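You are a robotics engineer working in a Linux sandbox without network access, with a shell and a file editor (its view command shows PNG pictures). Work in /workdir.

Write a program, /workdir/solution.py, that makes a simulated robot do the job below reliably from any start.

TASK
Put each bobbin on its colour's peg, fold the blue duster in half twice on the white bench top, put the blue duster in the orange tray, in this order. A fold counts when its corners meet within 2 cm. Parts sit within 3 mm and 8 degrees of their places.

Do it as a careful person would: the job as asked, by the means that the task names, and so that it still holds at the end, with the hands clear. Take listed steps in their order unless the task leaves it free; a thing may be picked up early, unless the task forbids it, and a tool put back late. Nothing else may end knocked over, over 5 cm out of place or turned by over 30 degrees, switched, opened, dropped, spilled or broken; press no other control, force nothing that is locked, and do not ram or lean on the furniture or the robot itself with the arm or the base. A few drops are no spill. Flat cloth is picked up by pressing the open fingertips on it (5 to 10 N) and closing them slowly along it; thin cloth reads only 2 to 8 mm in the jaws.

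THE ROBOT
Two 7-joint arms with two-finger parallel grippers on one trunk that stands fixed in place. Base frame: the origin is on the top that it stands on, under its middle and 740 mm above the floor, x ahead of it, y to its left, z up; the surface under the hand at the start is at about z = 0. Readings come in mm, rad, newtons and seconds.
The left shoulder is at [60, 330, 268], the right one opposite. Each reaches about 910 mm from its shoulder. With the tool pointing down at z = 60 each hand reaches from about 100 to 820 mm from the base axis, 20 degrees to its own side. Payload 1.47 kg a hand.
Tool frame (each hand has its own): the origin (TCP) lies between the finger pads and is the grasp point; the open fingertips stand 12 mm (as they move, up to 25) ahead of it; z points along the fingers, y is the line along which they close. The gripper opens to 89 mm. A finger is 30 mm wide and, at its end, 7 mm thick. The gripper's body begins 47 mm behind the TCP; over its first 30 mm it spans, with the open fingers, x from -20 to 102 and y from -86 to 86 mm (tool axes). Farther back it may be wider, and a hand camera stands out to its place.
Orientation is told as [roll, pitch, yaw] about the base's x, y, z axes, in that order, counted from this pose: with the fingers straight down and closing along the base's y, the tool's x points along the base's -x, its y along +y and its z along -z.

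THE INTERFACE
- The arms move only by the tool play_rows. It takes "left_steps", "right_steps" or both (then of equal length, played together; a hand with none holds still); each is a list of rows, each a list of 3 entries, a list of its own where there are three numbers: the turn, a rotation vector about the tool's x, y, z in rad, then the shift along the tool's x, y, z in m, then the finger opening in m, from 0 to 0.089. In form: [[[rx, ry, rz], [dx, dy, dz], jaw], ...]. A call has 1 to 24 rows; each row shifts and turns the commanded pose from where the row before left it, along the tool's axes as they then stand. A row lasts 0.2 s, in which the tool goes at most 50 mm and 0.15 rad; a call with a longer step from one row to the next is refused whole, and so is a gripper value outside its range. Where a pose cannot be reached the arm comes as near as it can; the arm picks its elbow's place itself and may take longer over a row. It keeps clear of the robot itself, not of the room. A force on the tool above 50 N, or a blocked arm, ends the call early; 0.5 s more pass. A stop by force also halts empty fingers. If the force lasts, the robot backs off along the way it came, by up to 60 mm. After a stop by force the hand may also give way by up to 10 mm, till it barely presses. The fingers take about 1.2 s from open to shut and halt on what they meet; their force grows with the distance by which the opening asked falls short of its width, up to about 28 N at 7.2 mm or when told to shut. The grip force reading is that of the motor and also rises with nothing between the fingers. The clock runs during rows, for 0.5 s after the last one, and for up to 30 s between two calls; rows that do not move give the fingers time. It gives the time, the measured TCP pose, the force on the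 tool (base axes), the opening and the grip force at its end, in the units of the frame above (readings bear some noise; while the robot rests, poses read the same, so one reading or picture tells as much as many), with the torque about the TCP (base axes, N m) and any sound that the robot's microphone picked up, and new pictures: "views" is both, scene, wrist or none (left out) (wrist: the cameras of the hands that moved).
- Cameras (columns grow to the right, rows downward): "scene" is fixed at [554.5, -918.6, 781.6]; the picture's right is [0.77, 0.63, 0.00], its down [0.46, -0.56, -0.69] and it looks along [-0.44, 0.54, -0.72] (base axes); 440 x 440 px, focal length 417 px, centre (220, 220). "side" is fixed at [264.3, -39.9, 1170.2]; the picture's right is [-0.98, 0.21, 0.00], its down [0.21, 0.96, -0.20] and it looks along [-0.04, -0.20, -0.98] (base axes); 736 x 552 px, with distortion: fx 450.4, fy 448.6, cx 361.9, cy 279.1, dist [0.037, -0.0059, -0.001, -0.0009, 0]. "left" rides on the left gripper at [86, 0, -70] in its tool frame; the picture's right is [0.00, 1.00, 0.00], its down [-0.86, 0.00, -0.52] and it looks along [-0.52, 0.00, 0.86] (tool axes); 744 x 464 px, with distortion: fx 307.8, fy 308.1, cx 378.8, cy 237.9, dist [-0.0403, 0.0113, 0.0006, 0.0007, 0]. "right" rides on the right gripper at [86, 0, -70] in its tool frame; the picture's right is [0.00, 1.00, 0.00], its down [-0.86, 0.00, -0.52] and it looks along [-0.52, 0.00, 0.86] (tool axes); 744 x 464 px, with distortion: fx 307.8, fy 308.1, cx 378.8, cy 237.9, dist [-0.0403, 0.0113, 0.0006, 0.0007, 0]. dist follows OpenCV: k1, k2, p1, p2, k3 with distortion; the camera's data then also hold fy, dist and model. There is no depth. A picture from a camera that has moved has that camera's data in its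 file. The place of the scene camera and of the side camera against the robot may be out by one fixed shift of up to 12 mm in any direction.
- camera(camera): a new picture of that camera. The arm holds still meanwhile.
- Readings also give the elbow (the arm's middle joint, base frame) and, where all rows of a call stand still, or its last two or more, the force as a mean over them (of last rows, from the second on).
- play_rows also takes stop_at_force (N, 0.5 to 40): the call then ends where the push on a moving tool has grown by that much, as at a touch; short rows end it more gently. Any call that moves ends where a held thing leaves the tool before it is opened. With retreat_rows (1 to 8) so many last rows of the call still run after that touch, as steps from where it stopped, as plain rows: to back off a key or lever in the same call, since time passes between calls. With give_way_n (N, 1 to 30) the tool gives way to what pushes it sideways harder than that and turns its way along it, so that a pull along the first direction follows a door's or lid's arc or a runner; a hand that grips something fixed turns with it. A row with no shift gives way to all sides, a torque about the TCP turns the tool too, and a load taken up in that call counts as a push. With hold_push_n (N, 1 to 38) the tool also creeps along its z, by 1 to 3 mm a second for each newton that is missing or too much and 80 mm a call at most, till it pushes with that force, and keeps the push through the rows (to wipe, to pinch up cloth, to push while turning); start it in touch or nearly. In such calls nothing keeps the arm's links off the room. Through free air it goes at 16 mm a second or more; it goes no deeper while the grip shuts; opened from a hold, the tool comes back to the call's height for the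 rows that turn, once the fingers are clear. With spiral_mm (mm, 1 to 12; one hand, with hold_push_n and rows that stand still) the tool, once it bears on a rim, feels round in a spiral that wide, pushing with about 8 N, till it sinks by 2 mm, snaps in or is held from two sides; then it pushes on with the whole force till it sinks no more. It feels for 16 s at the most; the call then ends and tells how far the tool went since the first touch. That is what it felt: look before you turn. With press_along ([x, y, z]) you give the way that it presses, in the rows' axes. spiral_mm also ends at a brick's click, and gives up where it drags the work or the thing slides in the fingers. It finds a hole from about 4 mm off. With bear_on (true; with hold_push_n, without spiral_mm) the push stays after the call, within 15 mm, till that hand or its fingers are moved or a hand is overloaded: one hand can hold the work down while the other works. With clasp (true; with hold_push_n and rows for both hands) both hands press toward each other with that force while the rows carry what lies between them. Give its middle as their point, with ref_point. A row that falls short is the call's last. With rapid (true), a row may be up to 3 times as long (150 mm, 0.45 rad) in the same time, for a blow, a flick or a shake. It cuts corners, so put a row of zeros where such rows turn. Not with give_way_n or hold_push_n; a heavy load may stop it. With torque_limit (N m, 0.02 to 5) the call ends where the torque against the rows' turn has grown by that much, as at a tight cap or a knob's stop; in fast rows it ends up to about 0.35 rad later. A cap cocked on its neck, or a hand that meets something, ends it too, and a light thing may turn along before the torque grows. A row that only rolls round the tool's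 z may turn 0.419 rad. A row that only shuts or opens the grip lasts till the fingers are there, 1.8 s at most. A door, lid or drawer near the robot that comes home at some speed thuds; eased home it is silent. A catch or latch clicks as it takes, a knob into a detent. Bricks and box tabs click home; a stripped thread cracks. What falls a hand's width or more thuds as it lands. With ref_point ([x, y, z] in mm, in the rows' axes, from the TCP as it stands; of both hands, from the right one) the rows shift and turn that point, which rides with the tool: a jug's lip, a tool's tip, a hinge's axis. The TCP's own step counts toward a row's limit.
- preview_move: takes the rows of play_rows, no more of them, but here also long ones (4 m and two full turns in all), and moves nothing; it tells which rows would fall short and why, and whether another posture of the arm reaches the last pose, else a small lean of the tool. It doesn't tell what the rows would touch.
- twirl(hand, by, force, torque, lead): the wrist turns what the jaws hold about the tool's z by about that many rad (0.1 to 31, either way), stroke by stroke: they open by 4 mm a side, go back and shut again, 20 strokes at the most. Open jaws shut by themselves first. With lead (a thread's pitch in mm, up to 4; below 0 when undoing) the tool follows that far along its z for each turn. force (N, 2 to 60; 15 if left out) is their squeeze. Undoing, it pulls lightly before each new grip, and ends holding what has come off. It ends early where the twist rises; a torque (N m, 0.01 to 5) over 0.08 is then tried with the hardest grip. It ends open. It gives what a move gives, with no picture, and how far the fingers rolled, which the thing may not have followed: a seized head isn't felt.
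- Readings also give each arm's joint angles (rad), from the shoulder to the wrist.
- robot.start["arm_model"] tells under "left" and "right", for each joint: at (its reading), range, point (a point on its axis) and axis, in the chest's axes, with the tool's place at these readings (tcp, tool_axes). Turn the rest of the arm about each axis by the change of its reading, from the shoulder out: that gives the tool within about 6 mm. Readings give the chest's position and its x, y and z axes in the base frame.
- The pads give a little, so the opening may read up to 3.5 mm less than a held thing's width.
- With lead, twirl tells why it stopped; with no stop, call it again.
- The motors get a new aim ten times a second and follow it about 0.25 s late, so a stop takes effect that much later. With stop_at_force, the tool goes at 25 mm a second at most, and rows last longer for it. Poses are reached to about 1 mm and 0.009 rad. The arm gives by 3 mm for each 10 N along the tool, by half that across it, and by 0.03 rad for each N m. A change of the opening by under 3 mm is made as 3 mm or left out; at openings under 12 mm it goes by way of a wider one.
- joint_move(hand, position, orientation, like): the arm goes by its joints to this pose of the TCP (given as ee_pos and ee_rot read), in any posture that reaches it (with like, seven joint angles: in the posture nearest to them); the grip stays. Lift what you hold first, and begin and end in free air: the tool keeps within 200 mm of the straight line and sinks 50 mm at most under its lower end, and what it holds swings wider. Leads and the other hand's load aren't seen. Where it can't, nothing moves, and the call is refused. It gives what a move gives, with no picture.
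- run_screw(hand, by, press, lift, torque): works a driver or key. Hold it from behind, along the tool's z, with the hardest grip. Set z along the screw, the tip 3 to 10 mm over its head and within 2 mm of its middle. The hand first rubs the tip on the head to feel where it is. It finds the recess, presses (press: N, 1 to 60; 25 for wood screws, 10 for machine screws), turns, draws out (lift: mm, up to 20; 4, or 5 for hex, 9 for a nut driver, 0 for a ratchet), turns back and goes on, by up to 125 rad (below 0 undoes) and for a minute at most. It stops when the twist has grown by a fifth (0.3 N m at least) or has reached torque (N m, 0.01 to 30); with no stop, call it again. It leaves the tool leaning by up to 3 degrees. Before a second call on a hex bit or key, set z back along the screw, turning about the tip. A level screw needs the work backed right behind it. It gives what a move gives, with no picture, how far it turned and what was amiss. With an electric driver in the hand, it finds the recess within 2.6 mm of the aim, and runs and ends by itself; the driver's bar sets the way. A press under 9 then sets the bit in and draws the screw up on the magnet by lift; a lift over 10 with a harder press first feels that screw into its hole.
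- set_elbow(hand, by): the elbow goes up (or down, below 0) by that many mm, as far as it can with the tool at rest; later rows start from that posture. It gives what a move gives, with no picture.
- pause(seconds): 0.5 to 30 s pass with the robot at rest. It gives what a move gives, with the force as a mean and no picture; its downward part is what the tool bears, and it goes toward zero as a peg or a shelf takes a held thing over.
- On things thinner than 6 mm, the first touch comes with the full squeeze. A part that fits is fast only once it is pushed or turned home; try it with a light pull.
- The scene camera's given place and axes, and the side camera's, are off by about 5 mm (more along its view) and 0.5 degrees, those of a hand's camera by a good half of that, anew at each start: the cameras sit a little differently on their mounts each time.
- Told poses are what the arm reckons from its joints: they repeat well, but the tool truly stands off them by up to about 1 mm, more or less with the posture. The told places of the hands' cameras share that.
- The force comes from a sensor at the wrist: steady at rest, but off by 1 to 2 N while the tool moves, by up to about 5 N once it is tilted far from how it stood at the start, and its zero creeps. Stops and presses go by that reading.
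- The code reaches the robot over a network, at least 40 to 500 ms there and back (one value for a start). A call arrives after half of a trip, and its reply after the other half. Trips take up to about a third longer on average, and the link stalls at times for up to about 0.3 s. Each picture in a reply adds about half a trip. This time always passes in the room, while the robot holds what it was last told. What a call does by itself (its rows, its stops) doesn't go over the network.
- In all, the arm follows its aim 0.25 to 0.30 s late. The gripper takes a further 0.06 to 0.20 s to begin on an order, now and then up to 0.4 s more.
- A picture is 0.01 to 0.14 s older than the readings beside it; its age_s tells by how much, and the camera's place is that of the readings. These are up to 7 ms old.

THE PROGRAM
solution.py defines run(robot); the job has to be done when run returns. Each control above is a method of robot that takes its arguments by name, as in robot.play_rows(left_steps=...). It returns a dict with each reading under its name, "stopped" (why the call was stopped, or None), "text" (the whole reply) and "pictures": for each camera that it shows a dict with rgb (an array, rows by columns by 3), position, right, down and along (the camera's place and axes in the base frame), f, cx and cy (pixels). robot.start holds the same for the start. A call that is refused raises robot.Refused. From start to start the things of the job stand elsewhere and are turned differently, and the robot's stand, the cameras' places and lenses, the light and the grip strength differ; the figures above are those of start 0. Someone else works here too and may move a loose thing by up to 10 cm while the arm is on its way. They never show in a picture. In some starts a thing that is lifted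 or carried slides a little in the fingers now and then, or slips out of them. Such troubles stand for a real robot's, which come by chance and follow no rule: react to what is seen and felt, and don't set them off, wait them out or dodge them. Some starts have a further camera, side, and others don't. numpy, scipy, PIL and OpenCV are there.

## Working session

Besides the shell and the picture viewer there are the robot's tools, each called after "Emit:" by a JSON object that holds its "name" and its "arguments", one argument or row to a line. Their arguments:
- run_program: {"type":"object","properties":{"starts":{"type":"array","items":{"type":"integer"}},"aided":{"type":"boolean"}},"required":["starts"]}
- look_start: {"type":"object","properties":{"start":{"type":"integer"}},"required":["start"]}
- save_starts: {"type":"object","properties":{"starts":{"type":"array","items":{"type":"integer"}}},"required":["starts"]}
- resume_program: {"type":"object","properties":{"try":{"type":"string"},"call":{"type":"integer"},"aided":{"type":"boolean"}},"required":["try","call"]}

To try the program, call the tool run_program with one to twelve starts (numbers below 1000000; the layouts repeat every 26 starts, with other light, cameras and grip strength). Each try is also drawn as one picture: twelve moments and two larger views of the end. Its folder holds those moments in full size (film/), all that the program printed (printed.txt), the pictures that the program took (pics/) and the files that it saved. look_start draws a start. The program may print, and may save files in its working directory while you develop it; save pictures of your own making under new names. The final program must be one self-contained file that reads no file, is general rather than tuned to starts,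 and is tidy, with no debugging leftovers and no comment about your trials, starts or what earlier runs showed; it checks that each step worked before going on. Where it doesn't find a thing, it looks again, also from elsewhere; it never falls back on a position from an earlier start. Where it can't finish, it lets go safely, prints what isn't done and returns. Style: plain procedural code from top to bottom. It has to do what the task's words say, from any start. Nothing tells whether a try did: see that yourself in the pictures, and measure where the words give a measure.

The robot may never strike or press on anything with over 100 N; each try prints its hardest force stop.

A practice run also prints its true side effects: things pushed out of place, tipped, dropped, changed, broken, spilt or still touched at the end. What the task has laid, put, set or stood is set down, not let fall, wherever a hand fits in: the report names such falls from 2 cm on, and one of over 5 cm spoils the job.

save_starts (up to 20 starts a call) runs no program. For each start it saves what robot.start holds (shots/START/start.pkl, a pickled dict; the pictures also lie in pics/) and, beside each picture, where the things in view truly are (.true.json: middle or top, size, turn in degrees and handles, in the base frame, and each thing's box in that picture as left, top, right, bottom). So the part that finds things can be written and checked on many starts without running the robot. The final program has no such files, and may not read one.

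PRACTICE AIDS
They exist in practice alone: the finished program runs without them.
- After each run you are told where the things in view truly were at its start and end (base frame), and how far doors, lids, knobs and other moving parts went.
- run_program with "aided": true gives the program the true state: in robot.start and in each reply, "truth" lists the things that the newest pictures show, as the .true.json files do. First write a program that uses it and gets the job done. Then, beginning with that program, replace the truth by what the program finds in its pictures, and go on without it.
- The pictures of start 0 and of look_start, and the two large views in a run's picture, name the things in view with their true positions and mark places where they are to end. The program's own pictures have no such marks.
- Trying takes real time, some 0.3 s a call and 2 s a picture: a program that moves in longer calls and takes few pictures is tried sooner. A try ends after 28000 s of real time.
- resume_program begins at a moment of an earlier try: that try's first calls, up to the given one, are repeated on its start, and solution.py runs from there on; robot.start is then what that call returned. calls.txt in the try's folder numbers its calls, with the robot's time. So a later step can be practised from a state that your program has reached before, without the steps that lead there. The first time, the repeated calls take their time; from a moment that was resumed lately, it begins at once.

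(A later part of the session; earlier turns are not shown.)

```bash
cd /workdir; cat src/00_head.py src/10_arm.py
```

```text
"""Bobbins onto their pegs, then the duster is spread, folded twice and laid in the tray.

Lengths are in mm and angles in degrees, in the base frame, unless a name says otherwise.
"""
import itertools

import cv2
import numpy as np
from scipy import ndimage
from scipy.optimize import least_squares, linear_sum_assignment
from scipy.spatial.transform import Rotation

HANDS = ("left", "right")
DOWN = np.diag([-1.0, 1.0, -1.0])
UP = np.array([0.0, 0.0, 1.0])
OPEN = 89.0

COLOURS = ("red", "yellow", "green", "blue", "white", "black")
HUES = {"red": (0, 17), "copper": (-37, 14), "yellow": (-80, 17), "green": (-141, 22), "blue": (122, 24)}
BOBBIN_RADIUS, BOBBIN_HEIGHT, BORE_RADIUS, WINDING_RADIUS = 20.5, 46.0, 5.0, 18.0
PLATE_TOP, PEG_TOP, DISC_RADIUS = 10.0, 48.0, 28.0
PEG_GRID = np.array([(u, v) for v in (-34.0, 34.0) for u in (-68.0, 0.0, 68.0)])
PLATE_HALF = np.array([104.0, 70.0])
GRIP_HEIGHT, HOVER = 43.0, 118.0
BENCH_DEPTH = 680.0
MAP_CORNER, MAP_CELL = np.array([-250.0, -950.0]), 5.0
TRAY_HALF, TRAY_FLOOR, TRAY_RIM = 136.0, 4.0, 28.0
DUSTER = 380.0
FINGER_REACH, PINCH_JAW, PINCH_DEPTH = 25.0, 60.0, 22.0
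TUNE = {"square": False, "low": 7.0, "jaw2": 60.0, "depth2": 22.0, "arc": 140.0}

now = {}


class GiveUp(Exception):
    """A step cannot be finished."""


# ---------------------------------------------------------------- geometry

def vec(*values):
    return np.array(values, float)


def at(xy, z):
    return vec(xy[0], xy[1], z)


def norm(v):
    return float(np.linalg.norm(v))


def unit(v):
    return v / max(norm(v), 1e-9)


def heading(v):
    return float(np.degrees(np.arctan2(v[1], v[0])))


def toward(angle):
    return vec(np.cos(np.radians(angle)), np.sin(np.radians(angle)))


def across(v):
    return vec(-v[1], v[0])


def wrap(angle):
    return (angle + 180.0) % 360.0 - 180.0


def plane_turn(angle):
    return np.array([toward(angle), toward(angle + 90.0)]).T


def pointing(yaw, pitch=0.0, roll=0.0):
    """Tool axes; with a positive pitch the fingers lean toward the camera's side and lift it."""
    return Rotation.from_euler("xyz", [roll, pitch, yaw], degrees=True).as_matrix() @ DOWN


def turn_between(a, b):
    return Rotation.from_matrix(a.T @ b).as_rotvec()


# ---------------------------------------------------------------- arm model

def spin(axis, angle):
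    k = np.array([[0, -axis[2], axis[1]], [axis[2], 0, -axis[0]], [-axis[1], axis[0], 0]])
    return np.eye(3) + np.sin(angle) * k + (1 - np.cos(angle)) * (k @ k)


def read_arm_model(start):
    for hand in HANDS:
        told = start["arm_model"][hand]
        axes = np.array(told["axis"], float)
        now[hand + " arm"] = {
            "at": np.array(told["at"]), "range": np.array(told["range"]), "point": np.array(told["point"]),
            "axis": axes / np.linalg.norm(axes, axis=1, keepdims=True), "tcp": np.array(told["tcp"]),
            "tool": np.array(told["tool_axes"]).T, "chest": np.array(start["chest position"], float)}


def foot(hand):
    """Where the arm stands on the bench."""
    return now[hand + " arm"]["point"][0][:2]


def forward(hand, joints):
    """Tool place, tool axes, and each joint's point and axis."""
    arm = now[hand + " arm"]
    turn, shift, points, axes = np.eye(3), arm["chest"], [], []
    for axis, point, change in zip(arm["axis"], arm["point"], joints - arm["at"]):
        points.append(turn @ point + shift)
        axes.append(turn @ axis)
        step = spin(axis, change)
        shift = shift + turn @ (point - step @ point)
        turn = turn @ step
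    return turn @ arm["tcp"] + shift, turn @ arm["tool"], np.array(points), np.array(axes)


def inverse(hand, place, axes, seed, free=(0, 1, 3, 4, 5, 6)):
    """Joint angles for a pose, moving only the free joints from the seed; None if out of reach."""
    joints, free = np.array(seed, float), list(free)
    limits = now[hand + " arm"]["range"]
    for _ in range(25):
        tcp, tool, points, joint_axes = forward(hand, joints)
        sine = np.cross(tool.T, axes.T).sum(axis=0) / 2
        twist = sine if np.trace(tool.T @ axes) > 2 else tool @ turn_between(tool, axes)
        error = np.concatenate([(place - tcp) / 300, twist])
        if norm(error) < 1e-3:
            joints = (joints + np.pi) % (2 * np.pi) - np.pi
            inside = np.all(joints > limits[:, 0] + 0.02) and np.all(joints < limits[:, 1] - 0.02)
            return joints if inside else None
        jacobian = np.vstack([np.cross(joint_axes, tcp - points).T / 300, joint_axes.T])[:, free]
        step = jacobian.T @ np.linalg.solve(jacobian @ jacobian.T + 1e-3 * np.eye(6), error)
        joints[free] += step * min(1.0, 0.5 / np.abs(step).max())
    return None


HAND_BALLS = np.array([(0, 0, -115, 45), (0, 35, -70, 32), (0, -35, -70, 32), (86, 0, -82, 27), (50, 0, -115, 22),
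                       (0, 42, -35, 20), (0, -42, -35, 20), (0, 22, 5, 17), (0, -22, 5, 17)], float)


def arm_balls(hand, joints):
    """Balls (x, y, z, radius) round the arm; the last ones, from the wrist on, make up the hand."""
    tcp, tool, points, axes = forward(hand, joints)
    shoulder, upper, elbow, wrist, flange = points[[0, 2, 3, 4, 6]]
    links = [((shoulder + upper) / 2, 65), (upper, 58), (elbow + 55 * axes[3], 65), (elbow - 55 * axes[3], 65),
             (0.7 * elbow + 0.3 * wrist, 62), (0.35 * elbow + 0.65 * wrist, 62),
             (wrist, 62), (flange - 90 * tool[:, 2], 50), (flange - 20 * tool[:, 2], 46)]
    links = np.array([(*centre, radius) for centre, radius in links])
    return np.vstack([links, np.column_stack([HAND_BALLS[:, :3] @ tool.T + tcp, HAND_BALLS[:, 3]])])


TRUNK_BALLS = np.array([(0, 0, 30, 52), (35, 0, 105, 36), (-20, 0, 105, 36), (-75, 0, 115, 38), (-140, 0, 960, 110)]
                       + [(-(z - 100) / 6, 0, z, 22) for z in range(130, 900, 30)], float)


def gap_between(a, b):
    return float((np.linalg.norm(a[:, None, :3] - b[None, :, :3], axis=2) - a[:, None, 3] - b[None, :, 3]).min())


def clearance(hand, joints, other=None):
    """Least distance from the arm to the wall, the trunk, its own column and the other arm."""
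    balls = arm_balls(hand, joints)
    column = np.array([(*foot(hand), z, 50) for z in (20, 60, 100, 140, 180)] + [(*foot(hand), 260, 46)])
    gaps = [(balls[:, 0] - balls[:, 3]).min() - (now["front"] - BENCH_DEPTH) - 5,
            gap_between(balls, TRUNK_BALLS), gap_between(balls[6:], column), (balls[:12, 2] - balls[:12, 3]).min()]
    if other is not None:
        gaps.append(gap_between(balls, other))
    return min(gaps)


def other_hand(hand):
    return HANDS[hand == "left"]


def other_balls(hand):
    return arm_balls(other_hand(hand), joints_of(other_hand(hand)))


def posture(hand, place, axes, other=None, margin=8.0, swivels=(0.0, 0.45, -0.45, 0.9, -0.9)):
    """A clear elbow-up posture for a pose, or None."""
    sense = now[hand + " arm"]["axis"][0][2]
    azimuth = heading((place - 200 * axes[:, 2])[:2] - foot(hand))
    for swivel in swivels:
        seed = vec(sense * np.radians(azimuth) - swivel, -0.2, swivel, 2.2, 0.0, 1.1, 0.0)
        seed[6] = np.radians(wrap(sense * (azimuth + 180 - heading(-across(axes[:2, 1])))))
        joints = inverse(hand, place, axes, seed)
        if joints is not None and clearance(hand, joints, other) > margin:
            return joints
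    return None


# ---------------------------------------------------------------- moving

def place_of(hand):
    return np.array(now["reading"][hand + "_ee_pos"], float)


def axes_of(hand):
    return Rotation.from_euler("xyz", now["reading"][hand + "_ee_rot"]).as_matrix() @ DOWN


def joints_of(hand):
    return np.array(now["reading"][hand + "_joint angles"], float)


def gap_of(hand):
    return now["reading"][hand + "_finger_gap"]


def rows_along(hand, way, counts):
    """Rows through the way's (place, axes, opening) marks; None keeps a value."""
    place, axes, jaw, rows = place_of(hand), axes_of(hand), now[hand + " jaw"], []
    for (next_place, next_axes, next_jaw), count in zip(way, counts):
        shift = np.zeros(3) if next_place is None else (next_place - place) / count
        turn = np.zeros(3) if next_axes is None else turn_between(axes, next_axes) / count
        for opening in np.linspace(jaw, jaw if next_jaw is None else next_jaw, count + 1)[1:]:
            rows.append([turn.tolist(), (axes.T @ shift / 1000).tolist(), float(opening) / 1000])
            place, axes, jaw = place + shift, axes @ Rotation.from_rotvec(turn).as_matrix(), opening
    return rows


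def row_counts(ways, step, least):
    counts = np.full(len(next(iter(ways.values()))), least)
    for hand, way in ways.items():
        place, axes = place_of(hand), axes_of(hand)
        for i, (next_place, next_axes, _) in enumerate(way):
            next_place, next_axes = place if next_place is None else next_place, axes if next_axes is None else next_axes
            counts[i] = np.ceil(max(counts[i], norm(next_place - place) / step, norm(turn_between(axes, next_axes)) / 0.14))
            place, axes = next_place, next_axes
    return counts


def move(ways, step=45.0, least=1, **options):
    """Plays the hands' ways together. Returns why it was stopped, or None."""
    counts = row_counts(ways, step, least)
    rows = {hand: rows_along(hand, way, counts) for hand, way in ways.items()}
    for first in range(0, counts.sum(), 24):
        steps = {hand + "_steps": rows[hand][first:first + 24] for hand in rows}
        now["reading"] = now["robot"].play_rows(**steps, **options)
        for hand in rows:
            now[hand + " jaw"] = steps[hand + "_steps"][-1][2] * 1000
        if now["reading"]["stopped"]:
            break
    return now["reading"]["stopped"]


def go(hand, place=None, axes=None, jaw=None, **options):
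    return move({hand: [(place, axes, jaw)]}, **options)


def reachable(hand, way):
    """Asks the robot whether the way can be played from where the hand is."""
    rows = rows_along(hand, way, [max(1, 20 // len(way))] * len(way))
    return "short" not in now["robot"].preview_move(**{hand + "_steps": rows})["text"]


def sweep_is_clear(hand, first, last, lowest):
    other = other_balls(hand)
    least = min(5.0, clearance(hand, first, other) - 2)
    for joints in np.linspace(first, last, int(np.abs(last - first).max() / 0.12) + 3)[1:-1]:
        if clearance(hand, joints, other) < least or forward(hand, joints)[0][2] < lowest:
            return False
    return True


def travel(hand, place, axes, goal=None, lowest=None):
    """Takes the hand through free air to a pose, by its joints. Returns whether it got there."""
    other = other_balls(hand)
    goal = posture(hand, place, axes, other) if goal is None else goal
    if goal is None:
        return False
    first = joints_of(hand)
    lowest = min(place[2], place_of(hand)[2]) - 8 if lowest is None else lowest
    ends = []
    for joints in (first, goal):
        tcp, tool = forward(hand, joints)[:2]
        radial = tcp[:2] - foot(hand)
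        detours = [at(foot(hand) + unit(radial) * reach, max(tcp[2], lowest) + lift) + vec(ahead, 0, 0)
                   for reach, lift, ahead in ((norm(radial), 70, 0), (360, 90, 0), (norm(radial), 70, 130), (330, 200, 100))]
        ends.append([q for q in (posture(hand, p, tool, other) for p in detours) if q is not None])
    routes = [[]] + [[q] for q in ends[0] + ends[1]] + [list(pair) for pair in itertools.product(*ends)]
    for route in routes:
        stations = [first] + route + [goal]
        if all(sweep_is_clear(hand, a, b, lowest) for a, b in zip(stations, stations[1:])):
            if all(sweep(hand, a, b) for a, b in zip(stations, stations[1:])):
                return go(hand, place, axes) is None if norm(place_of(hand) - place) > 4 else True
            if norm(joints_of(hand) - first) > 0.05:
                return False
    return False


def sweep(hand, first, last):
    """Turns the joints evenly from one posture to another; rows take over where that is refused."""
    span = np.abs(last - first)[:6].max()
    tcp, tool = forward(hand, last)[:2]
    if span < 1.1:
        try:
            now["reading"] = now["robot"].joint_move(
                hand=hand, position=tcp.tolist(), like=last.tolist(),
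                orientation=Rotation.from_matrix(tool @ DOWN).as_euler("xyz").tolist())
            trace("?sweep", now["reading"]["stopped"], tcp, np.round(joints_of(hand), 2).tolist())
            return not now["reading"]["stopped"]
        except now["robot"].Refused:
            trace("refused", hand, tcp, np.round(last, 2).tolist(), span)
            if span < 0.3:
                way = [(*forward(hand, joints)[:2], None) for joints in np.linspace(first, last, 4)[1:]]
                return reachable(hand, way) and not move({hand: way})
    middle = (first + last) / 2
    return sweep(hand, first, middle) and sweep(hand, middle, last)
```

```bash
cd /workdir; cat src/30_bobbins.py src/90_main.py
```

```text
# ---------------------------------------------------------------- looking about

def side_of(hand):
    return 1 if hand == "left" else -1


def rise(hand, height):
    if place_of(hand)[2] < height - 5:
        go(hand, at(place_of(hand), height))


def park(hand):
    """Takes an empty hand out of the way, high over its own side of the bench."""
    rise(hand, 110)
    for azimuth, height in ((20, 400), (45, 400), (0, 450)):
        azimuth *= side_of(hand)
        if travel(hand, at(foot(hand) + 340 * toward(azimuth), height), pointing(azimuth + 180)):
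            return


def lookouts(hand):
    """Views of the bench from high up, from one place after another."""
    rise(hand, 110)
    for azimuth, reach, height, pitch in ((20, 380, 380, 12), (75, 380, 380, 12), (-35, 380, 380, 12),
                                          (-65, 380, 330, 0), (0, 300, 280, -5), (50, 450, 280, 5), (100, 300, 300, 0)):
        azimuth *= side_of(hand)
        if travel(hand, at(foot(hand) + reach * toward(azimuth), height), pointing(azimuth + 180, pitch)):
            yield look(hand)


def look_at(hand, xy, distance, turn=0.0, aside=0.0):
    """A view of a place on the bench, with the camera turned from its outer side by about that much; or None."""
    for lean, twist in itertools.product((0.0, 15.0, 30.0), (1.0, 0.6)):
        yaw = heading(xy - foot(hand)) + 180 + turn * twist
        axes = pointing(yaw, 22 - lean)
        sight = unit(axes @ vec(-0.39, 0, 0.92))
        place = at(xy + aside * across(toward(yaw)), 0) - distance * sight - axes @ vec(86, 0, -70)
        place[2] = max(place[2], HOVER)
        if travel(hand, place, axes):
            return look(hand)
    return None


def survey():
    """Finds the bench's front edge and the holder, and picks the hand for the bobbins."""
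    for hand in HANDS:
        park(hand)
    for hand in HANDS[::-1]:
        views = []
        for view in lookouts(hand):
            views.append(view)
            front, length = max((bench_edge(v, 0, 1, (300, -900), (750, 900)) for v in views), key=lambda e: e[1])
            view["holder"] = search_holder(view, foot(hand) - (200, 520), foot(hand) + (420, 520), cell=4.0)
            pose, colours, score = max((v["holder"] for v in views), key=lambda h: h[2])
            trace("survey", hand, front, length, view["holder"])
            if len(views) >= 3 and length > 250 and score > 0.5:
                now.update({"front": front - 8, "holder": pose, "colours": colours, "survey": views})
                return min(HANDS, key=lambda h: norm(foot(h) - pose[:2]))
        park(hand)
    raise GiveUp("the bobbin holder is not in sight")


def track_holder(view):
    """Brings the holder's pose up to date from a view; tells whether it was seen."""
    pose, count = fit_holder(view, now["holder"], (3.0, 1.5))
    if count < 110:
        rough, _, score = search_holder(view, now["holder"][:2] - 130, now["holder"][:2] + 130, now["colours"], now["seated"])
        other, other_count = fit_holder(view, rough)
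        if score > 0.3 and other_count > count + 10:
            pose, count = other, other_count
    trace("holder", pose, count)
    if count >= 60:
        now["holder"] = vec(*pose[:2], now["holder"][2] + wrap(pose[2] - now["holder"][2]))
    return count >= 60


def find_holder(hand):
    views = (look_at(hand, now["holder"][:2], distance) for distance in (280, 380))
    if not any(view and track_holder(view) for view in itertools.chain(views, lookouts(hand))):
        raise GiveUp("the bobbin holder is lost from sight")


def calibrate_on_holder(hand):
    """Measures how the hand's camera sits on its mount."""
    for _ in range(3):
        views, poses = [], []
        for distance, turn, aside in ((260, -85, 40), (200, 0, 0), (260, 85, 40)):
            view = look_at(hand, now["holder"][:2], distance, turn, aside)
            if view and track_holder(view):
                views.append(view)
                poses.append(now["holder"])
        if len(views) > 1 and np.ptp(poses, axis=0).max() < 16:
            correction, pose, spread = calibrate(views, poses)
            trace("calibration", correction, pose, spread)
            if spread < 1.2:
                now[hand + " camera"], now["holder"] = correction, pose
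                return
        find_holder(hand)


# ---------------------------------------------------------------- bobbins

def peg_of(colour):
    return peg_places(now["holder"])[now["colours"].index(colour)]


def loose_bobbin(view, colour, low, high):
    """The foot (x, y, z) of an upright bobbin on the bench or the holder's plate, with its score; or None."""
    found = []
    for level in (0.0, PLATE_TOP):
        seen = see_bobbin(view, colour, low, high, level + BOBBIN_HEIGHT)
        if seen and level_at(seen[0]) == level and seen[1] > (0.38 if on_holder(seen[0], 25) else 0.1):
            found.append((at(seen[0], level), seen[1]))
    return max(found, key=lambda f: f[1], default=None)


def bobbin_anywhere(views, colour):
    found = (loose_bobbin(view, colour, (-200, -900), (now["front"], 900)) for view in views)
    return max((f for f in found if f), key=lambda f: f[1], default=(None,))[0]


def obstacles_for(colour):
    loose = [(spot[:2], BOBBIN_RADIUS) for c, spot in now["spots"].items() if c != colour and spot is not None]
    return loose + [(peg_of(c), BOBBIN_RADIUS if c in now["seated"] else BORE_RADIUS) for c in COLOURS]


def finger_room(xy, axes, obstacles):
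    """Room beside the open fingers, and under the camera if that hangs low, at a grip on a bobbin."""
    parts = [xy + side * 38 * axes[:2, 1] for side in (-1, 1)]
    if (axes @ vec(102, 0, -47))[2] < 12:
        parts.append(xy + (axes @ vec(95, 0, -55))[:2])
    return min([norm(part - spot) - radius for part in parts for spot, radius in obstacles] + [32.0])


def hover_posture(hand, place, axes):
    """A posture at hover height from which the hand can sink to a pose; or None."""
    other = other_balls(hand)
    for swivel in (0.0, 0.45, -0.45, 0.9, -0.9):
        low = posture(hand, place, axes, other, swivels=(swivel,))
        high = None if low is None else inverse(hand, at(place, HOVER), axes, low)
        if high is not None and clearance(hand, high, other) > 8:
            return high
    return None


def approaches(hand, spot, pitch, obstacles=()):
    """Tool poses and hover postures for taking or setting an upright bobbin, the best first."""
    outward = heading(spot[:2] - foot(hand)) + 180
    merits = {turn: finger_room(spot[:2], pointing(outward + turn, pitch), obstacles) for turn in range(-150, 151, 15)}
    for turn in sorted(merits, key=lambda t: 0.06 * abs(t) - merits[t]):
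        place, axes = spot + GRIP_HEIGHT * UP, pointing(outward + turn, pitch)
        joints = hover_posture(hand, place, axes) if merits[turn] > 12 else None
        if joints is not None:
            yield place, axes, joints


def hover_over(hand, choices):
    """Goes over the first of the poses to which the hand can then sink."""
    for place, axes, joints in itertools.islice(choices, 4):
        if travel(hand, at(place, HOVER), axes, joints, HOVER - 10) and reachable(hand, [(place, axes, None)]):
            return True
        if now["reading"]["stopped"] and gap_of(hand) < 30:
            break
    return False


def holds_bobbin(hand):
    return 33 < gap_of(hand) < 44 and now[hand + " jaw"] == 0


def grip_and_lift(hand, place, axes):
    """Sinks round a bobbin, grips it and comes up again. Tells whether it is held."""
    if not go(hand, place, axes, 60.0, stop_at_force=10):
        go(hand, jaw=0.0)
        if not holds_bobbin(hand):
            go(hand, jaw=60.0)
    go(hand, at(place, HOVER), axes)
    trace("lifted", gap_of(hand))
    return holds_bobbin(hand)


def take_bobbin(hand, colour):
    """From the hover, looks at an upright bobbin twice on the way down and takes it. Tells whether it is held."""
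    axes = axes_of(hand)
    for tolerance in (14.0, 4.0):
        spot = now["spots"][colour]
        seen = loose_bobbin(look(hand), colour, spot[:2] - 15, spot[:2] + 15)
        trace("take", colour, spot, seen)
        if seen is None or norm(seen[0] - spot) > tolerance:
            rise(hand, HOVER + 60)
            seen = loose_bobbin(look(hand), colour, spot[:2] - 150, spot[:2] + 150)
            now["spots"][colour] = seen and seen[0]
            return False
        now["spots"][colour] = seen[0]
        if tolerance > 5:
            go(hand, seen[0] + (BOBBIN_HEIGHT + 34) * UP, axes, 60.0)
    return grip_and_lift(hand, now["spots"][colour] + GRIP_HEIGHT * UP, axes)


def release_bobbin(hand, opening=53.0):
    go(hand, jaw=opening)
    rise(hand, HOVER)


def seat_bobbin(hand, colour, pitch):
    """Carries the held bobbin to its peg and lowers it to the plate. Tells whether it got down."""
    for _ in range(4):
        if not holds_bobbin(hand) or not hover_over(hand, approaches(hand, at(peg_of(colour), PLATE_TOP), pitch)):
            return False
        planned, axes = peg_of(colour), axes_of(hand)
        if not track_holder(look(hand)):
            find_holder(hand)
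        elif norm(peg_of(colour) - planned) < 12 and holds_bobbin(hand):
            aimed = peg_of(colour)
            go(hand, at(aimed, PEG_TOP + GRIP_HEIGHT + 13), axes)
            if track_holder(look(hand)) and norm(peg_of(colour) - aimed) < 3 and holds_bobbin(hand):
                seat = at(peg_of(colour), PLATE_TOP + GRIP_HEIGHT)
                truth_log("over peg", colour)
                move({hand: [(seat + (PEG_TOP - PLATE_TOP + 9) * UP, axes, None), (seat - 2 * UP, axes, None)]},
                     step=5.0, stop_at_force=8)
                trace("lowered", place_of(hand) - seat, now["reading"][hand + "_contact_force"])
                if place_of(hand)[2] > seat[2] + 15 and holds_bobbin(hand):
                    go(hand, least=3, hold_push_n=8, spiral_mm=5, press_along=(axes.T @ -UP).tolist())
                    trace("spiral", place_of(hand) - seat)
                if place_of(hand)[2] < seat[2] + 15 and holds_bobbin(hand):
                    return True
            rise(hand, HOVER)
    return False


def free_spots(hand, colour):
    """Bare places within easy reach of a hand, the roomiest first."""
    xy = grid((100, -800), (now["front"], 800), 25.0).reshape(-1, 2)
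    room = np.min([room_at(xy)] + [np.linalg.norm(xy - spot, axis=1) - radius for spot, radius in obstacles_for(colour)], axis=0)
    merit = np.minimum(room, 110) - 0.15 * np.abs(np.linalg.norm(xy - foot(hand), axis=1) - 330)
    return [xy[i] for i in np.argsort(-merit)[:150] if room[i] > 45 and not on_holder(xy[i], 40)]


def set_down(hand, colour, choices):
    """Stands the held bobbin on the bench, by the first of the poses that can be reached."""
    if holds_bobbin(hand) and hover_over(hand, choices) and holds_bobbin(hand):
        go(hand, at(place_of(hand), GRIP_HEIGHT + 18))
        go(hand, at(place_of(hand), 22), step=4.0, stop_at_force=4)
        now["spots"][colour] = at(place_of(hand), 0)
        release_bobbin(hand, 70.0)
    elif holds_bobbin(hand):
        raise GiveUp(f"there is no place to set the {colour} bobbin down")
    else:
        go(hand, jaw=60.0)
        now["spots"][colour] = None


def helping_hands(hand):
    """The hand and then the other one, with the idle one out of the way."""
    yield hand
    park(hand)
    yield other_hand(hand)


def shift_bobbin(hand, colour):
    """Moves an awkwardly placed bobbin, with either hand, to where the given hand reaches it easily."""
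    for helper in helping_hands(hand):
        for pitch in (0, -10, 15, -22, 30):
            if hover_over(helper, approaches(helper, now["spots"][colour], pitch, obstacles_for(colour))):
                if take_bobbin(helper, colour):
                    set_down(helper, colour, (choice for xy in free_spots(hand, colour)[::3]
                                              for choice in approaches(helper, at(xy, 0), pitch, obstacles_for(colour))))
                if helper != hand:
                    park(helper)
                return


def upright_poses(helper, hand, colour, pitch):
    """Poses with room for a hand that leans far over while it stands a bobbin up."""
    obstacles = obstacles_for(colour)
    for xy in free_spots(hand, colour)[::2]:
        for turn in (0, -30, 30, -60, 60, -90, 90):
            axes = pointing(heading(xy - foot(helper)) + 180 + turn, pitch)
            behind = [xy - distance * unit(axes[:2, 2]) for distance in (55, 100, 150)]
            if all(norm(p - spot) > radius + 88 for p in behind for spot, radius in obstacles) and room_at(behind[0]) > 60:
                joints = hover_posture(helper, at(xy, 26), axes)
                if joints is not None:
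                    yield at(xy, 26), axes, joints
                    break


def stand_up(hand, colour, pose):
    """Takes a bobbin that lies on its side by its winding, tips it upright and sets it down."""
    obstacles = obstacles_for(colour)
    for helper in helping_hands(hand):
        for pitch, flip in itertools.product((-8, 5, -16), (0, 180)):
            place, axes = at(pose, level_at(pose[:2]) + 31), pointing(pose[2] + flip, pitch)
            joints = hover_posture(helper, place, axes) if finger_room(pose[:2], axes, obstacles) > 9 else None
            if joints is None or not hover_over(helper, iter([(place, axes, joints)])):
                continue
            go(helper, jaw=60.0)
            seen = see_lying_bobbin(look(helper), colour, pose[:2] - 20, pose[:2] + 20, obstacles)
            trace("stand up", colour, pose, seen)
            if seen is not None and abs(wrap(2 * (seen[2] - pose[2]))) < 60:
                axes = pointing(pose[2] + flip + wrap(2 * (seen[2] - pose[2])) / 2, pitch)
                place = at(seen, place[2]) - 10 * axes[:, 2] * (1, 1, 0)
                go(helper, at(place, 75), axes)
                if grip_and_lift(helper, place, axes):
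                    set_down(helper, colour, upright_poses(helper, hand, colour, min(pitch + 72, 66)))
            if helper != hand:
                park(helper)
            return


def search_bobbin(hand, colour):
    """Looks all over the bench for a bobbin, and sets it upright if it lies on its side."""
    go(hand, jaw=OPEN)
    for view in lookouts(hand):
        now["spots"][colour] = bobbin_anywhere([view], colour)
        if now["spots"][colour] is not None:
            return
        pose = see_lying_bobbin(view, colour, (-200, -900), (now["front"], 900), obstacles_for(colour))
        if pose is not None:
            stand_up(hand, colour, pose)
            return


def is_seated(view, colour):
    top = PLATE_TOP + BOBBIN_HEIGHT
    seen = see_bobbin(view, colour, peg_of(colour) - 10, peg_of(colour) + 10, top)
    trace("seated", colour, seen, peg_of(colour))
    return seen is not None and norm(seen[0] - peg_of(colour)) < 5


def put_bobbin(hand, colour):
    """One attempt at getting a bobbin onto its peg, or into a better place for that."""
    spot, obstacles = now["spots"][colour], obstacles_for(colour)
    if spot is None or (spot[2] > 0 and norm(spot[:2] - peg_of(colour)) < 10):
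        view = look_at(hand, peg_of(colour), 220) if spot is not None else None
        if view and track_holder(view) and is_seated(view, colour):
            now["seated"].append(colour)
        else:
            search_bobbin(hand, colour)
        return
    pitches = sorted((0, -8, -15, -22, -26, 15), key=lambda p: now["failed"].count((colour, p)))
    pitches = (p for p in pitches if any(approaches(hand, at(peg_of(colour), PLATE_TOP), p)))
    pitch = next((p for p in pitches if any(approaches(hand, spot, p, obstacles))), None)
    trace("bobbin", colour, spot, "pitch", pitch)
    if pitch is None or now["failed"].count((colour, pitch)) > 1:
        shift_bobbin(hand, colour)
        now["failed"] = [entry for entry in now["failed"] if entry[0] != colour]
    elif not hover_over(hand, approaches(hand, spot, pitch, obstacles)):
        now["failed"].append((colour, pitch))
    elif take_bobbin(hand, colour):
        spot = now["spots"][colour]
        if seat_bobbin(hand, colour, pitch):
            release_bobbin(hand)
            now["spots"][colour] = at(peg_of(colour), PLATE_TOP)
            if is_seated(look(hand), colour):
                now["seated"].append(colour)
        else:
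            now["failed"] += [(colour, pitch)] * holds_bobbin(hand)
            set_down(hand, colour, approaches(hand, spot, pitch, obstacles))


def put_bobbins(hand):
    calibrate_on_holder(hand)
    views = [{**view, **corrected(view["told"], now[hand + " camera"])} for view in now.pop("survey")]
    map_room(views)
    now["spots"] = {colour: bobbin_anywhere(views, colour) for colour in COLOURS}
    trace("spots", now["spots"])
    for colour in sorted(COLOURS, key=lambda c: norm(peg_of(c) - foot(hand))) * 3:
        for _ in range(5):
            if colour not in now["seated"]:
                put_bobbin(hand, colour)
    missing = [colour for colour in COLOURS if colour not in now["seated"]]
    if missing:
        raise GiveUp("these bobbins are not on their pegs: " + ", ".join(missing))


# ---------------------------------------------------------------- the job

def begin(robot):
    now.clear()
    now.update({"robot": robot, "reading": robot.start, "front": 500.0, "seated": [], "failed": [], "tray": vec(300, 200, 0)})
    read_arm_model(robot.start)
    for hand in HANDS:
        now[hand + " jaw"], now[hand + " camera"] = min(gap_of(hand), OPEN), np.zeros(6)


def run(robot):
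    begin(robot)
    try:
        hand = survey()
        put_bobbins(hand)
        go(hand, jaw=OPEN)
        keep('bobbins')
        fold_duster()
    except GiveUp as reason:
        trace("GAVE UP", reason)
        print("Not done:", reason)
```

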